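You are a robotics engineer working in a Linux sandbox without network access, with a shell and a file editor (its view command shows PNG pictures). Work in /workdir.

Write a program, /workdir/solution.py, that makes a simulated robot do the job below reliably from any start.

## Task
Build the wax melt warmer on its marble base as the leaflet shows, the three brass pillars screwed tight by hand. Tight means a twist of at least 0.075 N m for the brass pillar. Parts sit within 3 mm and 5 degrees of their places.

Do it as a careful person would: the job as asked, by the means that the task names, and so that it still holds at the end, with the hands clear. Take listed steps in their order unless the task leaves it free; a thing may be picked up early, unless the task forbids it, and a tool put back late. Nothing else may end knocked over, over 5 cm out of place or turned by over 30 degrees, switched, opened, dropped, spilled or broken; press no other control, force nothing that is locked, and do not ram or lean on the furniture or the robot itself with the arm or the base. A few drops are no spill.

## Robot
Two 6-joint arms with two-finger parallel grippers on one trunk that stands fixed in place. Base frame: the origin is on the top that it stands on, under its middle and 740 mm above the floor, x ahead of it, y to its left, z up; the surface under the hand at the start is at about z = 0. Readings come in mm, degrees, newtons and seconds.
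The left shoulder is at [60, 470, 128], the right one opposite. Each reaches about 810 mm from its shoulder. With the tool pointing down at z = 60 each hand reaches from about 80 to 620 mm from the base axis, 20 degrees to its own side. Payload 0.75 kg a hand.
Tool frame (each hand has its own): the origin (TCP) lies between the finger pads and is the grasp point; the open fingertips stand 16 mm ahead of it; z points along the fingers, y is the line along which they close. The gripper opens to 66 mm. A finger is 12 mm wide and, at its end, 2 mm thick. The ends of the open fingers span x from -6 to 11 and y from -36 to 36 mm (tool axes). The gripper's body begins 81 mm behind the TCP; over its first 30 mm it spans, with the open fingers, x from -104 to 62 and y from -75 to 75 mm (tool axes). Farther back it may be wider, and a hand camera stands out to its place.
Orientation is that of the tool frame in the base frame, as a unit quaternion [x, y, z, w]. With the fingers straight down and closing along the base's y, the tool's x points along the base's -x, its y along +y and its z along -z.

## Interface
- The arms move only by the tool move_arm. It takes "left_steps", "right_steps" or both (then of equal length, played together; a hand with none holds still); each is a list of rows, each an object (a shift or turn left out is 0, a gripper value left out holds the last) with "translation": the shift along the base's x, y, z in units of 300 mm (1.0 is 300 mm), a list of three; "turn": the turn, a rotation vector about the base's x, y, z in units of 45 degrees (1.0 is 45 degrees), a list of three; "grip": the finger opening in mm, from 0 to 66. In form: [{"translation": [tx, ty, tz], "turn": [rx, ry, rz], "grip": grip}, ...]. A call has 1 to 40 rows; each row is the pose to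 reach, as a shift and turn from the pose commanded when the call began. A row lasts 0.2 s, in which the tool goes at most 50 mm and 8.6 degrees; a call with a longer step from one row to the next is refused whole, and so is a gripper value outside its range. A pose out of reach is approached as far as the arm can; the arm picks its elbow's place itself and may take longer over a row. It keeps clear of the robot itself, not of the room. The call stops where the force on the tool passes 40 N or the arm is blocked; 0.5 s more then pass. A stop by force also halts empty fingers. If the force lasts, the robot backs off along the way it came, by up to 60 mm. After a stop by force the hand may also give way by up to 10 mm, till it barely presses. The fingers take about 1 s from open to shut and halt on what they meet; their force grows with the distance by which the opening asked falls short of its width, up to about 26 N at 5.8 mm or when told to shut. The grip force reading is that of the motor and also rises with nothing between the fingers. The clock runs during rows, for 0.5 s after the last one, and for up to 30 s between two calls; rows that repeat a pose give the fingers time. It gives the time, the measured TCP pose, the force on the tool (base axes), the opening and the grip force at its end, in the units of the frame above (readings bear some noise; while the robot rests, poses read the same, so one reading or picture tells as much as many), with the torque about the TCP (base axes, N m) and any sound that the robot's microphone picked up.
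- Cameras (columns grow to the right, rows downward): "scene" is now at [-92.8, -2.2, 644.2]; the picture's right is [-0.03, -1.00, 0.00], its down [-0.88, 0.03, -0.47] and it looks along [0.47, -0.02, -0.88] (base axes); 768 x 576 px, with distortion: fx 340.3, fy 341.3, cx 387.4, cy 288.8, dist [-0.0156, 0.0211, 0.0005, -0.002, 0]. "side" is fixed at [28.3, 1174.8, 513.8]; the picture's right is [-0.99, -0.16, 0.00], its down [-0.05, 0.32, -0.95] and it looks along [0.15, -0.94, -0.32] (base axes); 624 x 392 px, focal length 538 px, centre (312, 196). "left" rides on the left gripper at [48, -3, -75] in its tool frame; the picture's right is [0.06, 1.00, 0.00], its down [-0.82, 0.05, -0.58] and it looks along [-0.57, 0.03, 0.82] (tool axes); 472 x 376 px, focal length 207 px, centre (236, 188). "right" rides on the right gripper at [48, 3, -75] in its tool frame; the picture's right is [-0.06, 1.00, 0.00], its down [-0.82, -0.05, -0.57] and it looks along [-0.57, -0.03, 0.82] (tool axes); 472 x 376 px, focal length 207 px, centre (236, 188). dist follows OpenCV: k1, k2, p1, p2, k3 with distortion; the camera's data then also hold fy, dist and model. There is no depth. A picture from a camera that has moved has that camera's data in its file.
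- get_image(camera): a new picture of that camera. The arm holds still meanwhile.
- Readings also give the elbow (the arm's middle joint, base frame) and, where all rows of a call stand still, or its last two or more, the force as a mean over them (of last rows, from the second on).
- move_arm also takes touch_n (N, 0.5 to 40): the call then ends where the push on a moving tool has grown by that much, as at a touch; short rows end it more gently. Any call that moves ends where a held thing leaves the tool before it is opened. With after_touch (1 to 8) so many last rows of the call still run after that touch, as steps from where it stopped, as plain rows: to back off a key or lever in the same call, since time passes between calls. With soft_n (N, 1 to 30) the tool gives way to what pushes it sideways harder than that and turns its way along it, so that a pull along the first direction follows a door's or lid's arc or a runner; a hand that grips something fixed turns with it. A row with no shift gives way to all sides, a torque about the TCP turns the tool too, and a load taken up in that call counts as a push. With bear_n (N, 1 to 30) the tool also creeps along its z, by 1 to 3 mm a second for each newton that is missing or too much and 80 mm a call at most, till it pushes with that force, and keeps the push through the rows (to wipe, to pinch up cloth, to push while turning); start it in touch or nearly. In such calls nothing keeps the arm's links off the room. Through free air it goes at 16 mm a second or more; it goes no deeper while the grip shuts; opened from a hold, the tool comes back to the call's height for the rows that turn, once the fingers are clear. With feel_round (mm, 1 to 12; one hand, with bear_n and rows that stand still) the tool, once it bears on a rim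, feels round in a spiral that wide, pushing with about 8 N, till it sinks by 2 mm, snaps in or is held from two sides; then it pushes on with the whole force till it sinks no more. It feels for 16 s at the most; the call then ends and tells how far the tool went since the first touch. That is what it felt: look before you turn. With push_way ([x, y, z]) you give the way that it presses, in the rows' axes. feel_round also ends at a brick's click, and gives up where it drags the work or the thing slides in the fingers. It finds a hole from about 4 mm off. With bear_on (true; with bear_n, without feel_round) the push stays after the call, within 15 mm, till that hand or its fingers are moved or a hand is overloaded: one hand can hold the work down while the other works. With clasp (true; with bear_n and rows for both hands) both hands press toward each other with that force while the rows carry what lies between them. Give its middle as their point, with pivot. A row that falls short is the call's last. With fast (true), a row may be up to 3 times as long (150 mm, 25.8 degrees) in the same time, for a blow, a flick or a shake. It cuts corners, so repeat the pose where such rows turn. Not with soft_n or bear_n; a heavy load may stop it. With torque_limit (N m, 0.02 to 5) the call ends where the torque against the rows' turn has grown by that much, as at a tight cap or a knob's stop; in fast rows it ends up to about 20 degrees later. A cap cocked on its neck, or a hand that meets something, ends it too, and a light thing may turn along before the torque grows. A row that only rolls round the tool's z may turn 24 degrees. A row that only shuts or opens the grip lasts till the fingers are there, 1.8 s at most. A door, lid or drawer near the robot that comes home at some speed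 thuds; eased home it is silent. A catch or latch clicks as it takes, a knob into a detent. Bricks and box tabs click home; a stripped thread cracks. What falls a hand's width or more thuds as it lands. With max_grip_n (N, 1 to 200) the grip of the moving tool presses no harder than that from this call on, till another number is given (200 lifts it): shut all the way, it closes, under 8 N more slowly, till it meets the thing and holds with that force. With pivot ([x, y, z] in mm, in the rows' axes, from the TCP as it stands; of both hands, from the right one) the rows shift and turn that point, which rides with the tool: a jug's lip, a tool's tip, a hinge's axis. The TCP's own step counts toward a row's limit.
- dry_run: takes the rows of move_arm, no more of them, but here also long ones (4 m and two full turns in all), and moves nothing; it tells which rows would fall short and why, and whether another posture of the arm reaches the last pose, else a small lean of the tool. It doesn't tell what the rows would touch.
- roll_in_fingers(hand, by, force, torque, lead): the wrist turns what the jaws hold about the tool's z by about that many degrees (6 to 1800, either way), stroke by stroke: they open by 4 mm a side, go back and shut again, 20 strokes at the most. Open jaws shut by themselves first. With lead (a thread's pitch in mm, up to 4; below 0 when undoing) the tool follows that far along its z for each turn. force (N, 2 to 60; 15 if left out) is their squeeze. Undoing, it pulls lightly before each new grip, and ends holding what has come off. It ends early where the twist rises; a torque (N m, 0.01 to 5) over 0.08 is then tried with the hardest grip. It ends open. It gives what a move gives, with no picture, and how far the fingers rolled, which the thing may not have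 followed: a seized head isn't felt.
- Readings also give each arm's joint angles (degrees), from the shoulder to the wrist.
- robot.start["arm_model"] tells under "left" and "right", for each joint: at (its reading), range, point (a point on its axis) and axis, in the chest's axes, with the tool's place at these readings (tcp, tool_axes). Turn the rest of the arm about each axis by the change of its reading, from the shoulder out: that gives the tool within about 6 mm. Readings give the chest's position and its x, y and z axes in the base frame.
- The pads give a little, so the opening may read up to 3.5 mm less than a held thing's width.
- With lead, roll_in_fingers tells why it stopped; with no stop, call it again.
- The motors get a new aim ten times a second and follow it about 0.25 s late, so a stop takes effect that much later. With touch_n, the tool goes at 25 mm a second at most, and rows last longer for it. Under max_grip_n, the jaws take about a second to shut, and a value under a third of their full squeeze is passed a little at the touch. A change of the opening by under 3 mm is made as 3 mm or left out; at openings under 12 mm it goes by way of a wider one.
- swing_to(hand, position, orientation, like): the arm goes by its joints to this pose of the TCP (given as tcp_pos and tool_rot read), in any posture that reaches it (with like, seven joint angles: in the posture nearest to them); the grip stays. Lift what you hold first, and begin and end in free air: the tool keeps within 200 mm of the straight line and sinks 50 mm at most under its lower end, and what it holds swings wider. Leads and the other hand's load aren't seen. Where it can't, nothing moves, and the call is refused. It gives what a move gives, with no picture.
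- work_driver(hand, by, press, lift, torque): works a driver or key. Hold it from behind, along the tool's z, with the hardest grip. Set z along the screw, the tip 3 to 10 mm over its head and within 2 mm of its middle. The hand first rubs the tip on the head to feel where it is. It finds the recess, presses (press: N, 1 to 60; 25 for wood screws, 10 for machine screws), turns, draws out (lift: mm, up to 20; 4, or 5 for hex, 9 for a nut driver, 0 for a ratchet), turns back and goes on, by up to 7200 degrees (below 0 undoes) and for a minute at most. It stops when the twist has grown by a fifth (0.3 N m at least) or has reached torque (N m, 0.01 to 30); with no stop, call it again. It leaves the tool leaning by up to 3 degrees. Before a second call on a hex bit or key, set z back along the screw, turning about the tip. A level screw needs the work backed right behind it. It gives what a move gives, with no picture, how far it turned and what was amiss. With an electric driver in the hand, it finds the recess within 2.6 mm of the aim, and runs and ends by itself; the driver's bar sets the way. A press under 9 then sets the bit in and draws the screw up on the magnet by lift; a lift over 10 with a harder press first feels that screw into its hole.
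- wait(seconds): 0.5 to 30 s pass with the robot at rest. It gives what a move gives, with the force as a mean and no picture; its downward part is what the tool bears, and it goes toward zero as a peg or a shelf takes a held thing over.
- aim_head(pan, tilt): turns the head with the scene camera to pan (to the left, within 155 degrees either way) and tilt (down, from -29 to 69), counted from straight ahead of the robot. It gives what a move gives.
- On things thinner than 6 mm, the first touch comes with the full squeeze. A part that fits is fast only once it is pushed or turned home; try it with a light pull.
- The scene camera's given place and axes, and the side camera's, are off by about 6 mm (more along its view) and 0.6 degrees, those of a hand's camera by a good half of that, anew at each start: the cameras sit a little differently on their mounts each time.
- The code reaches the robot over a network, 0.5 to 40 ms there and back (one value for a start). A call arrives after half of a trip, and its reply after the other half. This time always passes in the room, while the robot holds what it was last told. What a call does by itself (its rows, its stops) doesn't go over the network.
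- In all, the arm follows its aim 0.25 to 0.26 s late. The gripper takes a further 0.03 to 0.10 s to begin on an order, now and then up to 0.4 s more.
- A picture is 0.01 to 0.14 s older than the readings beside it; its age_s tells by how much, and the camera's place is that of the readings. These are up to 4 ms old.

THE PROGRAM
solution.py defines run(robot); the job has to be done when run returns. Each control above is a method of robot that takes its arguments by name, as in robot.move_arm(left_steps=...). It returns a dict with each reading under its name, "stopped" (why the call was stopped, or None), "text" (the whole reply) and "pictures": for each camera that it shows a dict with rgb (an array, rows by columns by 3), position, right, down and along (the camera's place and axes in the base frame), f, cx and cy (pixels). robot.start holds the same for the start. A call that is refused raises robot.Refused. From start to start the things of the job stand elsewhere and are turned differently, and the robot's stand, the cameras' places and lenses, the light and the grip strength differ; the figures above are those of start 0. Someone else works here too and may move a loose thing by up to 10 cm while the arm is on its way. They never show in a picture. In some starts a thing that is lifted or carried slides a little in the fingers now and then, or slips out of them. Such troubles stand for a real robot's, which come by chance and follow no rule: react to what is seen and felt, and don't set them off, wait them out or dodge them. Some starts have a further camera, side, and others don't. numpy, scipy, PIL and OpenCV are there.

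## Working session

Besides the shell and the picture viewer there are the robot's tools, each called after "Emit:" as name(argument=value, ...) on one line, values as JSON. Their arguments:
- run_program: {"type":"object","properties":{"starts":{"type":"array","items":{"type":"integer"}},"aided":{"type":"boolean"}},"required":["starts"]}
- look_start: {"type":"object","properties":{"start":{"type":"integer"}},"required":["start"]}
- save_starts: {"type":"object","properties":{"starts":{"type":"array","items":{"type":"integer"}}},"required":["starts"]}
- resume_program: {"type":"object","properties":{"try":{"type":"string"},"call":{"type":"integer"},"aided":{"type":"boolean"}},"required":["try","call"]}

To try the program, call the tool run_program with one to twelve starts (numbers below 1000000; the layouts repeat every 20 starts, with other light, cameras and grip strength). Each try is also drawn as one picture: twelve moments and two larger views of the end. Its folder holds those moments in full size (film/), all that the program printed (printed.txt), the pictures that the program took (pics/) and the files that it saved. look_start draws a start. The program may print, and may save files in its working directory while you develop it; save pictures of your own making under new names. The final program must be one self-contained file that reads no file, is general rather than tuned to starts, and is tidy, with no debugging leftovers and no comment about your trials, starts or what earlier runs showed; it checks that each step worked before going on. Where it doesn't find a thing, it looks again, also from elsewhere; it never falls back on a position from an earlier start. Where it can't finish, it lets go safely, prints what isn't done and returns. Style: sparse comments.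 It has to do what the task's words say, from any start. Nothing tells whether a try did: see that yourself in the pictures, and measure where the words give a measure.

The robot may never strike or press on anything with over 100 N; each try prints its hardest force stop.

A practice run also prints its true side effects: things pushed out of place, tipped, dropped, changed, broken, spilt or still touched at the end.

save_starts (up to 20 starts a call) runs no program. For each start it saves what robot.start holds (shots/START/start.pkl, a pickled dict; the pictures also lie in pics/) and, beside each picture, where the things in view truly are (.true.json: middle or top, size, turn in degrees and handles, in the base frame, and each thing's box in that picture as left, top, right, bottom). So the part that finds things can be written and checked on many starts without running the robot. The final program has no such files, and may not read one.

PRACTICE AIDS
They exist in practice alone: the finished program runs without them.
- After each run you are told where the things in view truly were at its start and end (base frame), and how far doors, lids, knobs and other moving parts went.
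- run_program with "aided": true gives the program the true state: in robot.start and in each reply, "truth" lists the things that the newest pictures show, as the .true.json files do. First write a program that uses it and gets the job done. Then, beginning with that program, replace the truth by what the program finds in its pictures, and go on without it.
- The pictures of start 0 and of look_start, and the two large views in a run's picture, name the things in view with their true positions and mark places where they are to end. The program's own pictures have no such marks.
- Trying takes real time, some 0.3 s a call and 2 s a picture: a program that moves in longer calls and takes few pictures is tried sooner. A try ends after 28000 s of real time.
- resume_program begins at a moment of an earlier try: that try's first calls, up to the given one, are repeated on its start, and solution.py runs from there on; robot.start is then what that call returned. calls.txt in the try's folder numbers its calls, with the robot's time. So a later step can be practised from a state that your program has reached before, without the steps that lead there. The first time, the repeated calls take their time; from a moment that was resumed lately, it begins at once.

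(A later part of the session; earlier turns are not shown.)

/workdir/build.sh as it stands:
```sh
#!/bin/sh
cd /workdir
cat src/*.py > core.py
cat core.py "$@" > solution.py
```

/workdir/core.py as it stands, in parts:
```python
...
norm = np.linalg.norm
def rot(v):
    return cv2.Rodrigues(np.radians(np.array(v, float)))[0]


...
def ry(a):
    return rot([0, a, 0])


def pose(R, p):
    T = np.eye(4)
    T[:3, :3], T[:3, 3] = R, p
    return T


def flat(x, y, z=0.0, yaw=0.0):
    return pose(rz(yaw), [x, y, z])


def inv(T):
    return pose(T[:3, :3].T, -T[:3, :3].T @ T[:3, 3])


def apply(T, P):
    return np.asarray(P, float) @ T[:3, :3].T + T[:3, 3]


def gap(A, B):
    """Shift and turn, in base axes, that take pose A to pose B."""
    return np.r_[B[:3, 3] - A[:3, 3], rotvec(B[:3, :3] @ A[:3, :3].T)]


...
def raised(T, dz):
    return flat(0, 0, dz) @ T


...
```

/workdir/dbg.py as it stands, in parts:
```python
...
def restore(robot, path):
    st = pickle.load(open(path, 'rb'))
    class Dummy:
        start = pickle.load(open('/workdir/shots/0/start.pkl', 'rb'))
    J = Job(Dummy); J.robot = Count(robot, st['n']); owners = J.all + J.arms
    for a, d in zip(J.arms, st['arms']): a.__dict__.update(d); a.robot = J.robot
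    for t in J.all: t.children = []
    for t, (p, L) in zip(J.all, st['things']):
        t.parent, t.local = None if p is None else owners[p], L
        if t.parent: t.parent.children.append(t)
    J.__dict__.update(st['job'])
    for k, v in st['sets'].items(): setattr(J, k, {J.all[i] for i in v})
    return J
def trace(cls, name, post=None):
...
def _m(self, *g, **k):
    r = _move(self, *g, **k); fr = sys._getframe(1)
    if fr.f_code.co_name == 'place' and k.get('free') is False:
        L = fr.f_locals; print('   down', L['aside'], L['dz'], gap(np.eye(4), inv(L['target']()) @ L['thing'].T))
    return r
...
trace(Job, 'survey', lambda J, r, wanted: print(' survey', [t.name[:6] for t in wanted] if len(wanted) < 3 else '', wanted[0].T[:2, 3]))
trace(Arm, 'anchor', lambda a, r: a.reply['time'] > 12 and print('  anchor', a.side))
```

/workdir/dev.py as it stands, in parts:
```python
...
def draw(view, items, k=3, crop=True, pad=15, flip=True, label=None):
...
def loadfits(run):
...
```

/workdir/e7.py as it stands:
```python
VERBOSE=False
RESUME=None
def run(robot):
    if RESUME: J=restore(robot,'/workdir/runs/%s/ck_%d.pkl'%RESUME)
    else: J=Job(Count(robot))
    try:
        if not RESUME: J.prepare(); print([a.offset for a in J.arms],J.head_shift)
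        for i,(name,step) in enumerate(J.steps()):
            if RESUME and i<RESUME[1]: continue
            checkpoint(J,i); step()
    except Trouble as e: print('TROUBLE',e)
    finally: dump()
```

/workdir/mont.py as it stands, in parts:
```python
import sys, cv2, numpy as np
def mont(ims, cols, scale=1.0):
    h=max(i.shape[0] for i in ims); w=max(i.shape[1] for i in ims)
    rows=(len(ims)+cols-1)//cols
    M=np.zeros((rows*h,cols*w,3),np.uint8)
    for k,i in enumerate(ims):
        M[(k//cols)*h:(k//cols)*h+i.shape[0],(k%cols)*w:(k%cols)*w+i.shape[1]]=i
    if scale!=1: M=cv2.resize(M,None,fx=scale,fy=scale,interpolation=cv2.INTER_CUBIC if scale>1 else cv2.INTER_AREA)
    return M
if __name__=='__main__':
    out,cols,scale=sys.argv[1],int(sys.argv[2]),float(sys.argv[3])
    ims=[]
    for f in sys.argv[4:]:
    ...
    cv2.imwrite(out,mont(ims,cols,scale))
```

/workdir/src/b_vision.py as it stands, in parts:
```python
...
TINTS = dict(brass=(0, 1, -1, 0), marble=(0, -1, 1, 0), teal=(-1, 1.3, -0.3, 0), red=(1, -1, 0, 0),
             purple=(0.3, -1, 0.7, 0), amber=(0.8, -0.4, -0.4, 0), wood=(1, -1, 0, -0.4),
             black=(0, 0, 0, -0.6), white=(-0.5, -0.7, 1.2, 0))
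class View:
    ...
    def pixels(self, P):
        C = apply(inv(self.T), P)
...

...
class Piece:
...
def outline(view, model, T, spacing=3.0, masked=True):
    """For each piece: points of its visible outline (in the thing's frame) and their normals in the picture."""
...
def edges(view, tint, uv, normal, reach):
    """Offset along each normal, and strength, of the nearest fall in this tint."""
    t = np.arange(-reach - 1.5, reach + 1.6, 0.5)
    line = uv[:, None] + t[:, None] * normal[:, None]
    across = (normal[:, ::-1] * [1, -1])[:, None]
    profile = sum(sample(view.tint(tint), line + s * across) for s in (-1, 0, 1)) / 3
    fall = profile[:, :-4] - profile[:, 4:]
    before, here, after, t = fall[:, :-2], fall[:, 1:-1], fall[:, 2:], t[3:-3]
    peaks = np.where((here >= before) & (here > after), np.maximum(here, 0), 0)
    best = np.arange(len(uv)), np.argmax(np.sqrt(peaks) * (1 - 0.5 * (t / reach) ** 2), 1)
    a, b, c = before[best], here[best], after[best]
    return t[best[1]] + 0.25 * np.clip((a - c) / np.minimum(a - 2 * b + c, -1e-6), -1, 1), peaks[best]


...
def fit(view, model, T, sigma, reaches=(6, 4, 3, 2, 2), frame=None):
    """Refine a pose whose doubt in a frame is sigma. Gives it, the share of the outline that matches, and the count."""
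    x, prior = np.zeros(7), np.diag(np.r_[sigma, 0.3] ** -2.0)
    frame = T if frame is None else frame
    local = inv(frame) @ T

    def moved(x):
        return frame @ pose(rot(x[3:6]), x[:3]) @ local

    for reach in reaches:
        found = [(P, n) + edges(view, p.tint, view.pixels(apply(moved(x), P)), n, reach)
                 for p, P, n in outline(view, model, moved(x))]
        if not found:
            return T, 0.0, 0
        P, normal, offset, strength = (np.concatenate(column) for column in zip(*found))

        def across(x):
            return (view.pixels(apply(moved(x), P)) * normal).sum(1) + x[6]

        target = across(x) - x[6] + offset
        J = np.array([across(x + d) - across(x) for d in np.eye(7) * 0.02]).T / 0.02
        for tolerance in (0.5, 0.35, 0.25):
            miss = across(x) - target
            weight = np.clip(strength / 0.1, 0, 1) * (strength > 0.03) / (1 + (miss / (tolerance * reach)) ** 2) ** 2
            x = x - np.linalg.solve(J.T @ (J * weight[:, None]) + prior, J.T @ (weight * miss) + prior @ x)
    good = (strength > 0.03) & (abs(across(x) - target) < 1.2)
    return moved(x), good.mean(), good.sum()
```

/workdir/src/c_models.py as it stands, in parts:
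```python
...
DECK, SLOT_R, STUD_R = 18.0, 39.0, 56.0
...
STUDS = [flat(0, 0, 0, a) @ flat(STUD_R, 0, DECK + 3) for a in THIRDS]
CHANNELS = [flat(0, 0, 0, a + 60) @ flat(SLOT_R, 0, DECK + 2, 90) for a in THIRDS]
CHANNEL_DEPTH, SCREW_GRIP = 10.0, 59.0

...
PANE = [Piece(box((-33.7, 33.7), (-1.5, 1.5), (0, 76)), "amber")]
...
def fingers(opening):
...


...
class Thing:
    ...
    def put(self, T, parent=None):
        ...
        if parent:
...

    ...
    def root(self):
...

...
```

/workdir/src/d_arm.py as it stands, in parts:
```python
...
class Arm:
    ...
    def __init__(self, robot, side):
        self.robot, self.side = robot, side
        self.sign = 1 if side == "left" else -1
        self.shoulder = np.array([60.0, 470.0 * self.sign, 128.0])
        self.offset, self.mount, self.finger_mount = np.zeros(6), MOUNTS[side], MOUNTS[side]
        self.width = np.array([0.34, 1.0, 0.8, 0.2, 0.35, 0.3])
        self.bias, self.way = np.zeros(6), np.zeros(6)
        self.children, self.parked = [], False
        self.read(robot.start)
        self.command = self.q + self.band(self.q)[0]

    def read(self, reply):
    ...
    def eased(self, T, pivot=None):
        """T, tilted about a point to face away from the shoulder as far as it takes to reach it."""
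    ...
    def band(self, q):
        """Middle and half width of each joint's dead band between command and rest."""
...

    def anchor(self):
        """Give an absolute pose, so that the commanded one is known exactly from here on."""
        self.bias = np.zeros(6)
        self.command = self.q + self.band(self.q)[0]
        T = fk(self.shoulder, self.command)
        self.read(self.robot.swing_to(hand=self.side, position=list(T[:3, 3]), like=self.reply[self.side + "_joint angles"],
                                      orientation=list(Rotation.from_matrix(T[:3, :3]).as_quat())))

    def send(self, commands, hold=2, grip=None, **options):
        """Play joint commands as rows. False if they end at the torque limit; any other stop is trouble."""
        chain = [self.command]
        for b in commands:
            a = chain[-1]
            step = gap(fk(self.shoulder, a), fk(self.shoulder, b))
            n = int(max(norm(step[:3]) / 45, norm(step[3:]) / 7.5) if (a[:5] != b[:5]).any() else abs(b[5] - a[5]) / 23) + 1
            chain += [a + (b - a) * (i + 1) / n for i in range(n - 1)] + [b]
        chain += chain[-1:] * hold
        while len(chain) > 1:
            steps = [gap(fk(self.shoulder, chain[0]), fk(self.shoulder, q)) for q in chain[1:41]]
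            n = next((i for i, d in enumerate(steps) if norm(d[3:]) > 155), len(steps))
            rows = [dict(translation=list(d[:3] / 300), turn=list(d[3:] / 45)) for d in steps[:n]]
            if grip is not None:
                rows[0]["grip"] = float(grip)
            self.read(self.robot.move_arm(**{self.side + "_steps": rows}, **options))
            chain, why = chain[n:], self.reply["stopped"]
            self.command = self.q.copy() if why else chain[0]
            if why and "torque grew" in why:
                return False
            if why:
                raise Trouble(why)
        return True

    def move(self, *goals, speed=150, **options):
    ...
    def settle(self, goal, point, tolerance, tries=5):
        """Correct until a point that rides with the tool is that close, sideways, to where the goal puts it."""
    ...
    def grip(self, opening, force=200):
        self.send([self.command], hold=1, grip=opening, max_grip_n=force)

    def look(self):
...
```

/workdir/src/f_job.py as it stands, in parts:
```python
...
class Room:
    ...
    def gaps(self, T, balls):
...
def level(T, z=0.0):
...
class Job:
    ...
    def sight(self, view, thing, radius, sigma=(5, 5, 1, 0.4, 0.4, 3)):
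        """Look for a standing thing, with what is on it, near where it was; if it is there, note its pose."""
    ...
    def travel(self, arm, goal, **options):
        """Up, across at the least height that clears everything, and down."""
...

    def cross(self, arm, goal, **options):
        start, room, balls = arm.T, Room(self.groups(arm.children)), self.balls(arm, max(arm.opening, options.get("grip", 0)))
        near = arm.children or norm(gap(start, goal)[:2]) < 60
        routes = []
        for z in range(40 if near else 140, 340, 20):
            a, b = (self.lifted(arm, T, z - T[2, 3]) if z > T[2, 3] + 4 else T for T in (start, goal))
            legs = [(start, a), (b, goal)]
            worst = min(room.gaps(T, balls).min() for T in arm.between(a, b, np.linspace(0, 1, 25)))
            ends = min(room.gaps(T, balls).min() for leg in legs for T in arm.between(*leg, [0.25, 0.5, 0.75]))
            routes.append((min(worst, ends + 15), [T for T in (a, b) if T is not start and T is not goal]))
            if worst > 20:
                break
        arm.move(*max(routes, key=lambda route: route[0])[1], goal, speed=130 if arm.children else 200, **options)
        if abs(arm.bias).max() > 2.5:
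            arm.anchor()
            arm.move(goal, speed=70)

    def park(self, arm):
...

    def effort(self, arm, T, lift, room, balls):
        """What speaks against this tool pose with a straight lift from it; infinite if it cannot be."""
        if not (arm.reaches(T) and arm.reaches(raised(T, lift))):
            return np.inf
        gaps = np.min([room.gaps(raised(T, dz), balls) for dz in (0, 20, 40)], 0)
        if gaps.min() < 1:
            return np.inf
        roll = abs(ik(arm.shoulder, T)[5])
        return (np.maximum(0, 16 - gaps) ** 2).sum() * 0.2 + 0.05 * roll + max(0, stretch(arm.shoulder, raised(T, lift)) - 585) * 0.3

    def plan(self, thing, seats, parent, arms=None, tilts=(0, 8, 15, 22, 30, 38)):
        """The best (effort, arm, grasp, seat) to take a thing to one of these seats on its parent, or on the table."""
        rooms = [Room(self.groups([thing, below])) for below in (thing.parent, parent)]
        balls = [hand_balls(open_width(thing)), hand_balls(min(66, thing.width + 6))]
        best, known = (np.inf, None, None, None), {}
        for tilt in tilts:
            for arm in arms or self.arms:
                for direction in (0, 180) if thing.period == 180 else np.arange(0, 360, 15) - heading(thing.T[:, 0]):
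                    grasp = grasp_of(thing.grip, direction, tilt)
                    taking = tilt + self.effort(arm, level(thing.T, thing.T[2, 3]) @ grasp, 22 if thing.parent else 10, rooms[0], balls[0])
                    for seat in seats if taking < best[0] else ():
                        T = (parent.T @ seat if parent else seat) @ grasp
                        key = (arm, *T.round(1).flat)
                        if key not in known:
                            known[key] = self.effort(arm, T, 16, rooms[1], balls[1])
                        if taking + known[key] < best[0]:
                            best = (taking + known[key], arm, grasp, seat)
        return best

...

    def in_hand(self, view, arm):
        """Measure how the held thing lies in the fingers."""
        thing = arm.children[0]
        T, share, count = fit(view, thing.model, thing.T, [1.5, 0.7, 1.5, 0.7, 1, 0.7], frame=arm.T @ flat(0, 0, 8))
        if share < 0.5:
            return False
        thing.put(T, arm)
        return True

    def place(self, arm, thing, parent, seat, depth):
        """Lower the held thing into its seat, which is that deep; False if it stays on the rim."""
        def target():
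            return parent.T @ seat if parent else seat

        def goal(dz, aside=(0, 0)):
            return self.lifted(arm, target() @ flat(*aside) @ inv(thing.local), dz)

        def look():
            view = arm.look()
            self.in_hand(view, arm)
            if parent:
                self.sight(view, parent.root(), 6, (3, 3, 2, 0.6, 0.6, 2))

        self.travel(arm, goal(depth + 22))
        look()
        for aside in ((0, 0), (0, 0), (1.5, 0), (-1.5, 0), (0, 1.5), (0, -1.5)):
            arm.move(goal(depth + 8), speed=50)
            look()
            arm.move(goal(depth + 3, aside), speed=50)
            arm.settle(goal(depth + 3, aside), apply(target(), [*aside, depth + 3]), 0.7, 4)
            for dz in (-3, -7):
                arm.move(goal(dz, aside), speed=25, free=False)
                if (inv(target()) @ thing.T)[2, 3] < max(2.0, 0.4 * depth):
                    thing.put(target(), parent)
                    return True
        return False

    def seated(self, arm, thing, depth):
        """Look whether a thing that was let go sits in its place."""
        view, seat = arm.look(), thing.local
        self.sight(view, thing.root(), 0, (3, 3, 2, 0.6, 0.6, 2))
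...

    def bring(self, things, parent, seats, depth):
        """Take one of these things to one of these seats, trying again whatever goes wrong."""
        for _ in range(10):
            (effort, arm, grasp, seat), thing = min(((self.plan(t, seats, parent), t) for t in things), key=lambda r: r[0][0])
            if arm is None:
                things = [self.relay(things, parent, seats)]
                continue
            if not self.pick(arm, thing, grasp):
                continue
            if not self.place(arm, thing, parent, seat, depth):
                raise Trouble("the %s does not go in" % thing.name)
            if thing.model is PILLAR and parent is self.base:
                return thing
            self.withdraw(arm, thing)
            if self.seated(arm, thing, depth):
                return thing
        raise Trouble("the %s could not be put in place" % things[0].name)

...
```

View /workdir/v/a.png

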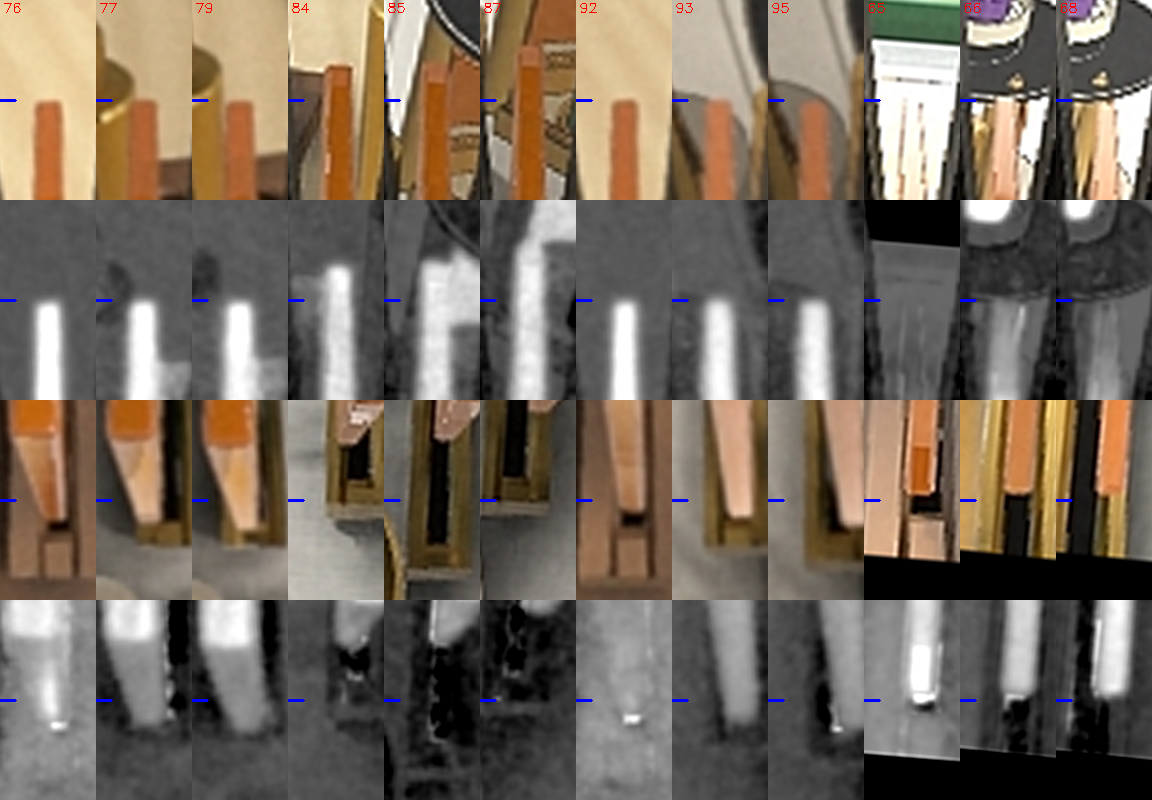

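```bash
cd /workdir && python - <<'E'
import re
p='src/b_vision.py'; s=open(p).read()
s=s.replace('amber=(0.8, -0.4, -0.4, 0)','amber=(1, -1.6, 0.6, 0.1)')
s=s.replace('''    """Offset along each normal, and strength, of the nearest fall in this tint."""
    t = np.arange(-reach - 1.5, reach + 1.6, 0.5)
''','''    """Offset along each normal, and strength, of the nearest fall in this tint within each point's reach."""
    t = np.arange(-np.ceil(reach.max()) - 1.5, np.ceil(reach.max()) + 1.6, 0.5)
''')
s=s.replace('''    peaks = np.where((here >= before) & (here > after), np.maximum(here, 0), 0)
    best = np.arange(len(uv)), np.argmax(np.sqrt(peaks) * (1 - 0.5 * (t / reach) ** 2), 1)
''','''    far = abs(t) / reach[:, None]
    peaks = np.where((here >= before) & (here > after) & (far <= 1), np.maximum(here, 0), 0)
    best = np.arange(len(uv)), np.argmax(np.sqrt(peaks) * (1 - 0.5 * far ** 2), 1)
''')
a=s.index('    for reach in reaches:'); 
s=s[:a]+'''    for widest in reaches:
        parts = outline(view, model, moved(x))
        if not parts:
            return T, 0.0, 0
        P, normal = (np.concatenate([part[i] for part in parts]) for i in (1, 2))
        tints = np.concatenate([[piece.tint] * len(points) for piece, points, _ in parts])

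        def across(x):
            return (view.pixels(apply(moved(x), P)) * normal).sum(1) + x[6]

        J = np.array([across(x + d) - across(x) for d in np.eye(7) * 0.02]).T / 0.02
        doubt = norm(J[:, :6] * sigma, axis=1)
        reach = np.maximum(2, widest * doubt / doubt.max())
        uv, offset, strength = view.pixels(apply(moved(x), P)), np.zeros(len(P)), np.zeros(len(P))
        for tint in set(tints):
            k = tints == tint
            offset[k], strength[k] = edges(view, tint, uv[k], normal[k], reach[k])
        target = across(x) - x[6] + offset
        for tolerance in (0.5, 0.35, 0.25):
            miss = across(x) - target
            weight = np.clip(strength / 0.1, 0, 1) * (strength > 0.03) / (1 + (miss / (tolerance * reach)) ** 2) ** 2
            x = x - np.linalg.solve(J.T @ (J * weight[:, None]) + prior, J.T @ (weight * miss) + prior @ x)
    good = (strength > 0.03) & (abs(across(x) - target) < 1.2)
    return moved(x), good.mean(), good.sum()
'''
open(p,'w').write(s)
E
./build.sh /dev/null; cat > t13.py <<'E'
from dev import *
np.set_printoptions(precision=1)
rng=np.random.default_rng(0)
ims=[]
for run in ('018_start18','018_start0'):
  F=loadfits(run)
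  for i,e in enumerate(F):
    if e['who']!='in_hand': continue
    v=e['view']; fr=e['frame']
    if F[i-1]['name']!='marble base' or 'T1' not in dir() or nm!=e['name']: L0=inv(fr)@e['T0']
    nm=e['name']; T0=fr@L0
    sig=[1.0,0.5,4,0.4,3,0.4]; R=(16,10,6,4,3,2,2)
    T1,sh,n=fit(v,e['model'],T0,sig,R,fr)
    out=[]
    for k in range(8):
        d=np.r_[0,0,rng.uniform(-7,3),0,rng.uniform(-5,5),0]
        T2,sh2,_=fit(v,e['model'],fr@pose(rot(d[3:]),d[:3])@L0,sig,R,fr)
        out.append(norm(gap(T1,T2)[:3]))
    print(run[4:],i,nm[:10],'%.2f'%sh,gap(L0,inv(fr)@T1),np.array(out))
    if 'pane' in nm and len(ims)<16: ims.append(draw(v,[(e['model'],T1)],k=2,pad=14,label=str(i)))
cv2.imwrite('v/a.png',mont(ims,16))
E
python t13.py
```

```text
start18 12 teal holde 0.87 [ 0.6  0.1 -0.2 -0.1 -0.2 -0. ] [0.1 0.3 3.6 0.1 0.2 0.3 3.4 0.1]
start18 13 teal holde 0.88 [-0.   0.1  0.  -0.   0.1 -0. ] [3.4 0.  0.2 0.1 0.  3.5 0.1 0.1]
start18 15 teal holde 0.83 [-0.5  0.1  0.  -0.  -0.9  0. ] [0.3 0.1 0.3 3.9 0.1 0.1 0.4 0.2]
start18 21 night ligh 1.00 [-0.   0.2  1.3  0.  -0.1  0. ] [0.5 0.1 0.3 0.1 0.3 0.2 0.1 0.3]
start18 22 night ligh 1.00 [ 0.1 -0.1 -0.1  0.   0.3 -0. ] [0.3 0.5 0.2 0.3 0.4 0.  0.3 0.1]
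start18 24 night ligh 1.00 [ 0.1 -0.  -0.   0.   0.3 -0. ] [0.  0.2 0.2 0.2 0.3 0.1 0.5 0.1]
start18 30 brass pill 0.84 [ 0.7  0.6 -0.7 -0.5  0.7  0.2] [0.9 0.2 0.4 0.2 0.5 0.1 0.9 0.4]
start18 31 brass pill 0.92 [-0.7  0.1  0.4 -0.2 -0.3  0.1] [0.1 0.  0.1 0.1 0.1 0.2 0.2 0. ]
start18 33 brass pill 0.89 [-0.6  0.1  0.3 -0.1 -0.4  0.1] [6.  0.  0.1 5.9 0.1 0.  0.1 0.1]
start18 51 brass pill 0.90 [ 0.5 -0.3  0.1  0.2  0.3 -0.1] [0.1 0.4 0.1 0.4 0.4 0.3 0.1 0.2]
start18 52 brass pill 0.88 [-0.3  0.4  0.1 -0.2 -0.3  0.1] [0.1 0.2 0.  0.2 0.2 0.2 0.2 0.2]
start18 54 brass pill 0.88 [-0.2  0.4 -0.  -0.2 -0.3  0.1] [0.1 0.2 0.  0.3 0.1 0.1 0.  0.2]
start18 64 brass pill 0.82 [ 0.1  0.1 -0.7 -0.2  0.4  0. ] [0.6 0.2 0.6 0.2 0.6 0.3 0.1 0.4]
start18 65 brass pill 0.85 [-1.   0.3 -0.1 -0.1 -0.8  0. ] [0.3 0.4 0.6 0.5 0.2 0.5 0.3 0.9]
start18 67 brass pill 0.77 [-0.8  0.3 -0.2 -0.1 -0.6  0. ] [0.2 0.3 0.1 0.  0.2 1.2 0.7 0.2]
start18 76 amber pane 0.50 [ 2.2 -0.4 -0.3  0.1  2.  -0.4] [3.2 0.  0.1 2.5 2.2 2.1 0.2 1. ]
start18 77 amber pane 0.93 [ 2.7 -0.1 -0.8  0.2  2.2  0.3] [1.6 0.3 0.1 0.2 0.2 1.8 5.4 0.2]
start18 79 amber pane 0.78 [ 2.5  0.1 -0.8  0.   1.9  0.3] [0.2 0.3 0.1 0.3 0.2 0.1 0.1 0.2]
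start18 84 amber pane 0.89 [ 2.7 -0.9 -2.1  0.3  2.1  0.2] [5.5 5.8 0.1 0.3 0.5 0.4 0.2 0.4]
start18 85 amber pane 0.76 [-0.8 -0.2 -4.6 -0.  -0.6  0. ] [2.6 2.6 5.7 5.1 5.5 5.8 5.6 6.9]
start18 87 amber pane 0.70 [-0.7 -0.1 -2.3 -0.1 -0.7  0.1] [2.4 6.1 2.5 5.  2.7 5.9 6.  9.6]
start18 92 amber pane 0.74 [ 2.1  0.5 -0.9 -0.   1.7 -0.1] [0.1 0.1 0.2 0.1 5.9 0.1 0.3 5.9]
start18 93 amber pane 0.81 [ 1.7 -0.5 -1.   0.4  0.7  0.1] [0.3 2.8 0.2 3.2 0.1 3.5 4.2 3.6]
start18 95 amber pane 0.78 [ 1.9 -0.1 -1.3  0.2  1.3  0.2] [0.8 0.4 0.3 0.3 0.5 0.2 0.6 0.7]
start18 97 amber pane 0.92 [ 2.1 -0.6 -1.1  0.6  1.2 -0.1] [0.2 2.9 0.2 0.2 0.3 0.1 0.1 0.3]
start18 99 amber pane 0.73 [ 1.8 -0.1 -1.3  0.2  1.4  0.3] [0.4 3.3 0.5 0.5 0.3 0.2 0.1 0.2]
start18 101 amber pane 0.82 [ 1.7  0.3 -1.5 -0.2  0.7  0.1] [0.2 0.  0.1 0.1 0.  0.1 0.1 0. ]
start18 103 amber pane 0.78 [ 1.2 -0.3 -1.1  0.3  0.4  0.1] [0.1 0.  0.1 0.1 0.1 0.1 0.1 0.1]
start18 105 amber pane 0.82 [ 0.9  0.1 -1.4 -0.   0.1  0.1] [0.5 0.2 0.  0.  0.1 0.4 0.6 0.1]
start0 11 teal holde 0.84 [-0.5 -0.   0.9 -0.  -1.2 -0. ] [0.  0.2 0.3 0.2 0.2 0.5 0.1 0.1]
start0 12 teal holde 0.83 [-0.   0.1 -0.   0.   0.4 -0. ] [0.2 0.1 0.2 0.1 0.1 0.1 0.2 0.1]
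start0 14 teal holde 0.81 [-0.1  0.2 -0.2 -0.   0.1  0. ] [1.7 1.5 1.8 0.4 0.5 2.  1.6 0.1]
start0 19 night ligh 1.00 [ 0.4  0.1 -0.8 -0.  -1.3  0. ] [0.  0.6 0.3 0.1 0.2 0.2 0.3 0.1]
start0 20 night ligh 1.00 [-0.1  0.  -0.  -0.  -0.6  0. ] [0.  0.1 0.2 0.1 0.1 0.5 0.2 0.2]
start0 22 night ligh 1.00 [-0.1  0.  -0.1 -0.  -0.6  0. ] [0.2 0.4 0.4 0.  0.1 0.1 0.2 0.1]
start0 27 brass pill 0.90 [ 0.6 -0.4  0.6  0.2  0.3 -0. ] [0.2 0.3 6.3 0.2 0.2 0.2 0.3 0.3]
start0 28 brass pill 0.87 [-0.8  0.7 -0.3 -0.4 -0.8  0. ] [0.2 0.5 0.  0.7 0.1 0.2 0.6 0.2]
start0 30 brass pill 0.93 [-0.9  0.6 -0.1 -0.3 -0.9  0. ] [0.2 0.1 0.1 0.2 0.8 0.1 0.  0.6]
start0 39 brass pill 0.79 [ 1.2 -0.4 -0.3  0.2  0.5 -0. ] [5.8 0.1 0.3 0.1 0.1 0.4 0.  0.4]
start0 40 brass pill 0.84 [-0.4  0.7 -0.7 -0.3 -0.7  0. ] [0.1 0.  0.3 0.4 0.3 0.3 0.1 0.4]
start0 42 brass pill 0.90 [-0.4  0.7 -0.6 -0.3 -0.6  0. ] [0.3 0.  0.2 0.1 0.2 0.1 0.1 0.3]
start0 51 brass pill 0.83 [ 0.5 -0.1 -0.6 -0.1  0.  -0. ] [4.5 0.3 0.3 0.  0.4 0.3 0.3 0.2]
start0 52 brass pill 0.83 [ 0.6 -0.1 -0.4  0.1  0.   0. ] [0.2 3.9 0.1 0.1 0.4 0.  3.8 0.2]
start0 54 brass pill 0.86 [ 0.5  0.  -0.6 -0.   0.1  0. ] [0.2 2.4 2.2 2.1 1.4 0.3 0.2 1.3]
start0 65 amber pane 0.85 [-0.  -0.1 -3.   0.3  0.7  0.1] [1.7 0.7 0.9 0.9 0.8 2.2 1.8 0.3]
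start0 66 amber pane 0.98 [ 0.6 -0.5 -1.2  0.2  1.4 -0.2] [0.8 0.5 0.7 0.7 0.2 0.2 0.1 0.4]
start0 68 amber pane 0.89 [-0.2 -0.  -1.2 -0.1  0.  -0.3] [ 0.2  1.6  1.4  0.9 10.3  0.8  0.2  1.5]
start0 70 amber pane 0.94 [ 2.  -0.1 -2.6 -0.   2.2 -0.1] [0.9 2.5 1.9 0.9 2.1 1.  2.2 2.5]
start0 72 amber pane 0.94 [ 1.8 -0.2 -1.9  0.   2.2  0. ] [0.2 3.8 0.7 3.5 3.5 3.8 3.6 0.3]
start0 74 amber pane 0.94 [ 1.9 -0.2 -0.6 -0.1  2.4 -0.1] [4.5 0.3 3.8 0.3 4.8 0.1 4.8 0.5]
start0 76 amber pane 0.94 [ 1.8 -0.4 -0.3  0.2  2.1 -0.4] [0.5 5.7 5.1 5.5 1.1 5.6 1.  5.5]
```

View /workdir/v/a.png

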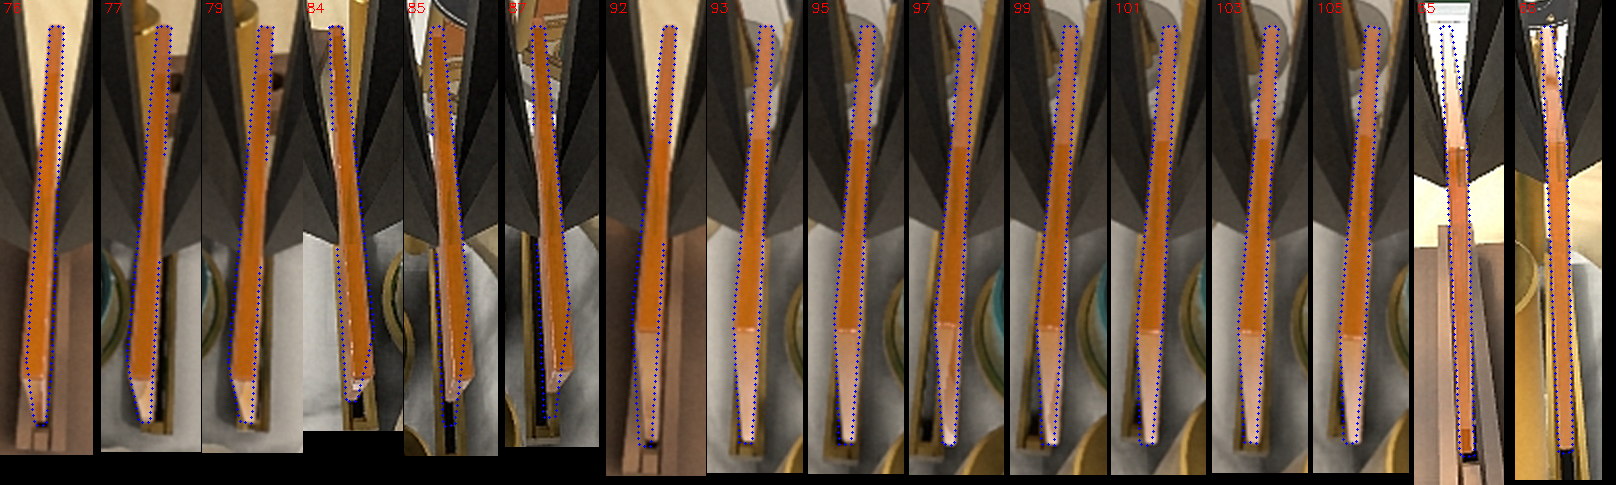

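```bash
cd /workdir && python - <<'E'
p='src/c_models.py'; s=open(p).read()
s=s.replace('flat(SLOT_R, 0, DECK + 2, 90)','flat(SLOT_R, 0, DECK, 90)').replace('CHANNEL_DEPTH, SCREW_GRIP = 10.0, 59.0','CHANNEL_DEPTH, SCREW_GRIP = 12.0, 59.0')
open(p,'w').write(s)
p='src/d_arm.py'; s=open(p).read()
s=s.replace('''        self.children, self.parked = [], False
''','''        self.children, self.parked, self.adrift = [], False, True
''')
s=s.replace('''        self.bias = np.zeros(6)
        self.command = self.q + self.band(self.q)[0]
        T =''','''        self.bias, self.adrift = np.zeros(6), False
        self.command = self.q + self.band(self.q)[0]
        T =''')
s=s.replace('''            self.read(self.robot.move_arm(**{self.side + "_steps": rows}, **options))
            chain, why = chain[n:], self.reply["stopped"]
            self.command = self.q.copy() if why else chain[0]
''','''            lead = chain[0] - self.q
            self.read(self.robot.move_arm(**{self.side + "_steps": rows}, **options))
            chain, why = chain[n:], self.reply["stopped"]
            self.command = self.q + lead if why else chain[0]
            self.adrift |= bool(why)
''')
s=s.replace('''        self.send([self.command], hold=1, grip=opening, max_grip_n=force)
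''','''        for _ in range(6):
            before = self.opening
            self.send([self.command], hold=0, grip=opening, max_grip_n=force)
            if abs(self.opening - opening) < 1.5 or abs(self.opening - before) < 0.4:
                break
''')
open(p,'w').write(s)
p='src/f_job.py'; s=open(p).read()
s=s.replace('''    def cross(self, arm, goal, **options):
''','''    def cross(self, arm, goal, **options):
        if arm.adrift:
            arm.anchor()
''')
s=s.replace('''        if abs(arm.bias).max() > 2.5:
            arm.anchor()
            arm.move(goal, speed=70)
''','')
s=s.replace('''        if gaps.min() < 1:
            return np.inf''','''        if gaps.min() < (6 if thing.model is PANE else 1):
            return np.inf''')
s=s.replace('def effort(self, arm, T, lift, room, balls):','def effort(self, arm, thing, T, lift, room, balls):')
s=s.replace('self.effort(arm, level(','self.effort(arm, thing, level(').replace('self.effort(arm, T, 16','self.effort(arm, thing, T, 16')
s=s.replace('''    def plan(self, thing, seats, parent, arms=None, tilts=(0, 8, 15, 22, 30, 38)):''','''    def plan(self, thing, seats, parent):''')
s=s.replace('''        for tilt in tilts:
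            for arm in arms or self.arms:''','''        for tilt in (8, 14, 20) if thing.model is PANE else (0, 8, 15, 22, 30, 38):
            for arm in self.arms:''')
a=s.index('    def in_hand('); b=s.index('    def bring(')
s=s[:a]+'''    def in_hand(self, view, arm):
        """Measure how the held thing lies in the fingers."""
        thing = arm.children[0]
        T, share, count = fit(view, thing.model, thing.T, [1, 0.5, 3, 0.4, 2.5, 0.4], (12, 8, 5, 3, 2, 2), arm.T @ flat(0, 0, 8))
        if share < 0.5:
            return False
        thing.put(T, arm)
        return True

    def entry(self, arm, thing, depth):
        """The point that enters first, the thing's pose at the rim of its seat, and its way in. A pane goes corner first."""
        if thing.model is not PANE:
            return np.zeros(3), flat(0, 0, depth), []
        side = np.sign(thing.local[0, 0])
        corner = np.array([side * 33.7, 0, 0])
        leaning = pose(ry(5 * side), corner) @ flat(*-corner)
        return corner, flat(-4 * side, 0, depth) @ leaning, [flat(-4 * side, 0, depth - 5) @ leaning,
                                                            flat(1.5 * side, 0, depth - 5) @ leaning, flat(side, 0, depth - 7)]

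    def place(self, arm, thing, parent, seat, depth):
        """Lower the held thing into its seat, which is that deep; False if it stays on the rim."""
        def target():
            return parent.T @ seat if parent else seat

        def goal(T):
            return arm.eased(target() @ T @ inv(thing.local), apply(target() @ T, tip))

        def look():
            view = arm.look()
            self.in_hand(view, arm)
            if parent:
                self.sight(view, parent.root(), 6, (3, 3, 2, 0.6, 0.6, 2))

        tip, rim, way = self.entry(arm, thing, depth)
        self.travel(arm, goal(raised(rim, 22)))
        look()
        for aside in ((0, 0), (0, 0), (0, 1.5), (0, -1.5), (1.5, 0), (-1.5, 0)):
            arm.move(goal(raised(rim, 8)), speed=50)
            look()
            over = flat(*aside, 3) @ rim
            arm.move(goal(over), speed=50)
            arm.settle(goal(over), apply(target() @ over, tip), 0.6, 4)
            for dz in (-3, -7):
                arm.move(*(goal(flat(*aside) @ T) for T in way * (dz == -3) + [flat(0, 0, dz)]), speed=25, free=False)
                if (inv(target()) @ thing.T)[2, 3] < max(2.0, 0.3 * depth):
                    thing.put(target(), parent)
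                    return True
        return False

    def seated(self, arm, thing, depth):
        """Look whether a thing that was let go sits in its place."""
        view, seat = arm.look(), thing.local
        self.sight(view, thing.root(), 0, (3, 3, 2, 0.6, 0.6, 2))
        seen = self.sight(view, thing, 0, (2, 2, 2, 2, 2, 2))
        off = gap(seat, thing.local)
        thing.local = seat
        return True

'''+s[b:]
open(p,'w').write(s)
p='dbg.py'; s=open(p).read()
s=s.replace("""print('   down', L['aside'], L['dz'], gap(np.eye(4), inv(L['target']()) @ L['thing'].T))""","""print('   down', L['aside'], L['dz'], gap(np.eye(4), inv(L['target']()) @ L['thing'].T), self.reply[self.side+'_ft_force'])""")
s=s.replace("a.__dict__.update(d); a.robot = J.robot","a.__dict__.update(d); a.robot = J.robot; a.adrift = d.get('adrift', True)")
s=s.replace("trace(Arm, 'anchor', lambda a, r: a.reply['time'] > 12 and print('  anchor', a.side))\n","")
open(p,'w').write(s)
E
sed -i "s/^RESUME=.*/RESUME=('018_start18',5)/" e7.py; ./build.sh dbg.py e7.py; cat t8.py | head -40
```

```text
from dev import *
import sys
NAMES={'marble warmer base':'base','pane stand':'stand','pillar block':'block','black top plate':'plate','teal tealight holder':'holder','red night light':'light','white melt dish':'dish','purple wax melt':'wax'}
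def truejob(s):
    J=Job(Fake(start(s)))
    for t in truth(s):
        n=NAMES.get(t['name'])
        if n: J.things[n].put(flat(t['centre'][0]+3,t['centre'][1],0,t['yaw']+(0 if n in('stand','block') else 90)))
        if t['name']=='warmer leaflet': J.leaflet=flat(*t['centre'][:2],0,t['yaw']+90)@flat(-98,0)
    if J.leaflet is None: J.leaflet=find_leaflet(View(start(s)['pictures']['scene']))
    for n,t in J.things.items():
        if not t.T[:3,3].any():
            P=[x for x in truth(s) if x['name']=='brass pillar']
            v=View(start(s)['pictures']['scene']); v.solids=J.fixed; sc,T=find_on_table(v,t); t.put(level(T))
    return J
def turns(seat,step=15): return [seat@flat(0,0,0,a) for a in range(0,360,step)]
def f(r): return '%s%2.0f(%.0f)'%(r[1].side[0],lean(r[2]),r[0]) if r[1] else '---'
if __name__=='__main__':
  for s in range(20):
    J=truejob(s); T=J.things; out=[]; t0=time.time()
    for n,par,z in (('holder','base',18),('light','holder',19)):
        out.append(n[0]+':'+f(J.plan(T[n],turns(flat(0,0,z)),T[par]))); T[n].put(T[par].T@flat(0,0,z),T[par])
    out.append('| P')
    for a in THIRDS:
        S=flat(*rz(a)[:2,0]*56,21)
        r=min(((J.plan(p,turns(S),J.base),p) for p in T['block'].children),key=lambda r:r[0][0])
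        d=min(norm(apply(J.base.T@S,[0,0,0])[:2]-arm.shoulder[:2]) for arm in J.arms)
        out.append(f(r[0])+'/%.0f'%d); r[1].put(J.base.T@raised(S,-3),J.base)
    out.append('| G')
    for a in THIRDS:
        S=flat(*rz(a+60)[:2,0]*39,20,a+150)
        r=min(((J.plan(p,turns(S,180),J.base),p) for p in T['stand'].children),key=lambda r:r[0][0])
        out.append(f(r[0])); r[1].put(J.base.T@S,J.base)
    out.append('|')
    for n,par,z,st in (('plate','base',113,120),('dish','plate',10.5,15),('wax','dish',9.5,15)):
        out.append(n[0]+':'+f(J.plan(T[n],turns(flat(0,0,z),st),T[par]))); T[n].put(T[par].T@flat(0,0,z),T[par])
    print('%2d'%s,' '.join(out),'%.0fs'%(time.time()-t0))
```

Emit:
resume_program(try="018_start18", call=340, aided=true)

```text
start 18: the program ran to its end; ended at 1025 s after 178 calls; force stops 0; side effects: none; picture: runs/019_start18/film.png
truly, at the start (base frame, mm): marble warmer base middle [416.0, 25.0, 15.0], turned -102.0 degrees; teal tealight holder middle [342.0, 354.0, 13.0], turned -73.0 degrees; red night light middle [258.0, -27.0, 11.0], turned 57.0 degrees; amber pane middle [278.0, 228.0, 48.0], turned -112.0 degrees; amber pane middle [324.0, 209.0, 48.0], turned -112.0 degrees; amber pane middle [370.0, 190.0, 48.0], turned -112.0 degrees; black top plate middle [265.0, -228.0, 9.0], turned -59.0 degrees; white melt dish middle [615.0, -260.0, 11.0], turned -28.0 degrees; purple wax melt middle [493.0, 316.0, 10.0], turned -108.0 degrees; brass pillar middle [318.0, -98.0, 59.0], turned -90.0 degrees; brass pillar middle [368.0, -98.0, 59.0], turned -90.0 degrees; brass pillar middle [418.0, -98.0, 59.0], turned -90.0 degrees; pillar block middle [368.0, -98.0, 11.0], turned -90.0 degrees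; pane stand middle [324.0, 209.0, 12.0], turned -112.0 degrees; medium mould tube middle [373.0, -380.0, 40.0], turned -90.0 degrees; wide mould tube middle [278.0, -380.0, 31.0], turned -90.0 degrees
truly, at the end (base frame, mm): marble warmer base middle [421.0, 14.0, 15.0], turned -97.0 degrees; teal tealight holder middle [422.0, 14.0, 31.0], turned -95.0 degrees; red night light middle [422.0, 13.0, 48.0], turned 95.0 degrees; amber pane middle [437.0, -22.0, 56.0], turned -157.0 degrees; amber pane middle [382.0, 18.0, 56.0], turned -97.0 degrees; amber pane middle [445.0, 45.0, 56.0], turned -37.0 degrees; black top plate middle [421.0, 14.0, 122.0], turned -96.0 degrees; white melt dish middle [422.0, 14.0, 135.0], turned 22.0 degrees; purple wax melt middle [422.0, 13.0, 145.0], turned -160.0 degrees; brass pillar middle [477.0, 7.0, 71.0], turned -96.0 degrees; brass pillar middle [399.0, 65.0, 71.0], turned -82.0 degrees; brass pillar middle [387.0, -31.0, 71.0], turned -81.0 degrees; pillar block middle [367.0, -99.0, 11.0], turned -89.0 degrees; warmer leaflet middle [632.0, 46.0, 133.0], turned -90.0 degrees; yellow mould foot middle [278.0, -470.0, 10.0], turned -90.0 degrees; wide mould tube middle [278.0, -380.0, 31.0], turned -90.0 degrees
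t713 l amber pane tilt 8 True open 1.7 [ 3.1 -0.5  0.   0.7  1.3 -0.4] f2
   down (0, 0) -3 [ 0.2  0.8 -0.5  0.2 -0.   0.2] [0.5, 0.0, 4.4]
 place t733 True f6
 seated True 0.98 [ 0.1  0.6  0.7 -0.5 -0.1 -0.1] true [382.0, 18.0] y-97 t0 z[18.0, 94.0] | true [421.0, 14.0] y-97 t0 z[0.0, 30.0]
 pick t761 r amber pane tilt 8 True open 1.7 [-0.3  0.4 -0.9 -0.3  0.2 -0.2] f10
   down (0, 0) -3 [ 0.1  0.9  0.9  0.4 -0.1 -0.3] [-4.3, -6.0, 1.7]
 place t780 True f14
 seated True 1.00 [ 0.3 -0.4 -0.1 -0.4  0.1 -0.2] true [437.0, -22.0] y-157 t0 z[18.0, 94.0] | true [421.0, 14.0] y-97 t0 z[0.0, 30.0]
CK 6 389
 pick t802 l amber pane tilt 8 True open 1.7 [ 3.   0.9 -2.2 -0.5  1.5 -0.1] f18
   down (0, 0) -3 [-0.7 -0.1 -0.9 -0.6  0.4 -0. ] [2.1, -3.4, 7.2]
 place t823 True f22
 seated True 0.98 [ 0.4 -0.5 -0.6  0.4  0.3 -0.2] true [383.0, 18.0] y-97 t2 z[18.0, 94.0] | true [421.0, 14.0] y-97 t0 z[0.0, 30.0]
CK 7 411
 pick t841 l amber pane tilt 8 True open 1.7 [ 1.6  0.8  0.1 -0.8  1.7  0.2] f26
   down (0, 0) -3 [ 1.1 -0.3 -0.1  0.2  0.2 -0. ] [-4.3, 3.5, 4.3]
 place t861 True f30
 seated True 1.00 [-0.5 -0.6  0.3 -0.5  0.3  0.1] true [445.0, 45.0] y-37 t0 z[18.0, 94.0] | true [421.0, 14.0] y-97 t0 z[0.0, 30.0]
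CK 8 432
 pick t887 r top plate tilt 15 True open 54.6 [-0.6 -0.1 -0.7 -0.2  0.4 -0.4] f34
   down (0, 0) -3 [ 0.9 -0.1  9.2  0.9 -0.7 -0.2] [7.7, 11.4, 5.9]
   down (0, 0) -7 [ 0.8  0.6  8.4  1.4 -0.9 -0.3] [1.3, 3.5, 13.5]
   down (0, 0) -3 [-0.2  0.7  4.6  0.7 -0.3 -0.2] [5.2, 7.7, -1.1]
   down (0, 0) -7 [-0.4  1.  -0.2  0.9 -0.4 -0.2] [-3.4, -5.2, 2.4]
 place t916 True f40
 seated True 0.85 [ 0.   0.   0.  -0.   0.1  0.3] true [421.0, 14.0] y-96 t0 z[113.0, 130.0] | true [421.0, 14.0] y-97 t0 z[0.0, 30.0]
CK 9 461
 pick t942 r melt dish tilt 15 True open 58.2 [-0.9 -0.1 -0.9  0.7 -0.3 -0.2] f45
   down (0, 0) -3 [ 0.2  0.1  2.   0.1 -0.9  0.1] [8.4, 11.4, 6.3]
   down (0, 0) -7 [ 1.5  0.1  1.7  0.3 -1.2 -0.2] [-8.7, -9.4, 1.2]
 place t969 True f49
 seated True 0.28 [ 0.8  0.3  1.  -0.6  0.4 -0. ] true [422.0, 14.0] y22 t0 z[124.0, 147.0] | true [421.0, 14.0] y-97 t0 z[0.0, 30.0]
CK 10 491
 pick t995 l wax melt tilt 15 True open 31.9 [ 2.7  0.2 -1.6  0.   0.5 -0.3] f54
   down (0, 0) -3 [ 0.6  0.8  5.1 -0.  -0.8  0.1] [7.5, -8.2, 6.3]
   down (0, 0) -7 [ 1.9  0.7  1.9 -0.1 -1.1  0.1] [-5.7, 7.0, 4.5]
 place t1022 True f58
 seated True 0.83 [ 1.9 -1.   4.7 -0.2  0.1 -0. ] true [422.0, 13.0] y-160 t0 z[135.0, 155.0] | true [421.0, 14.0] y-97 t0 z[0.0, 30.0]
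```

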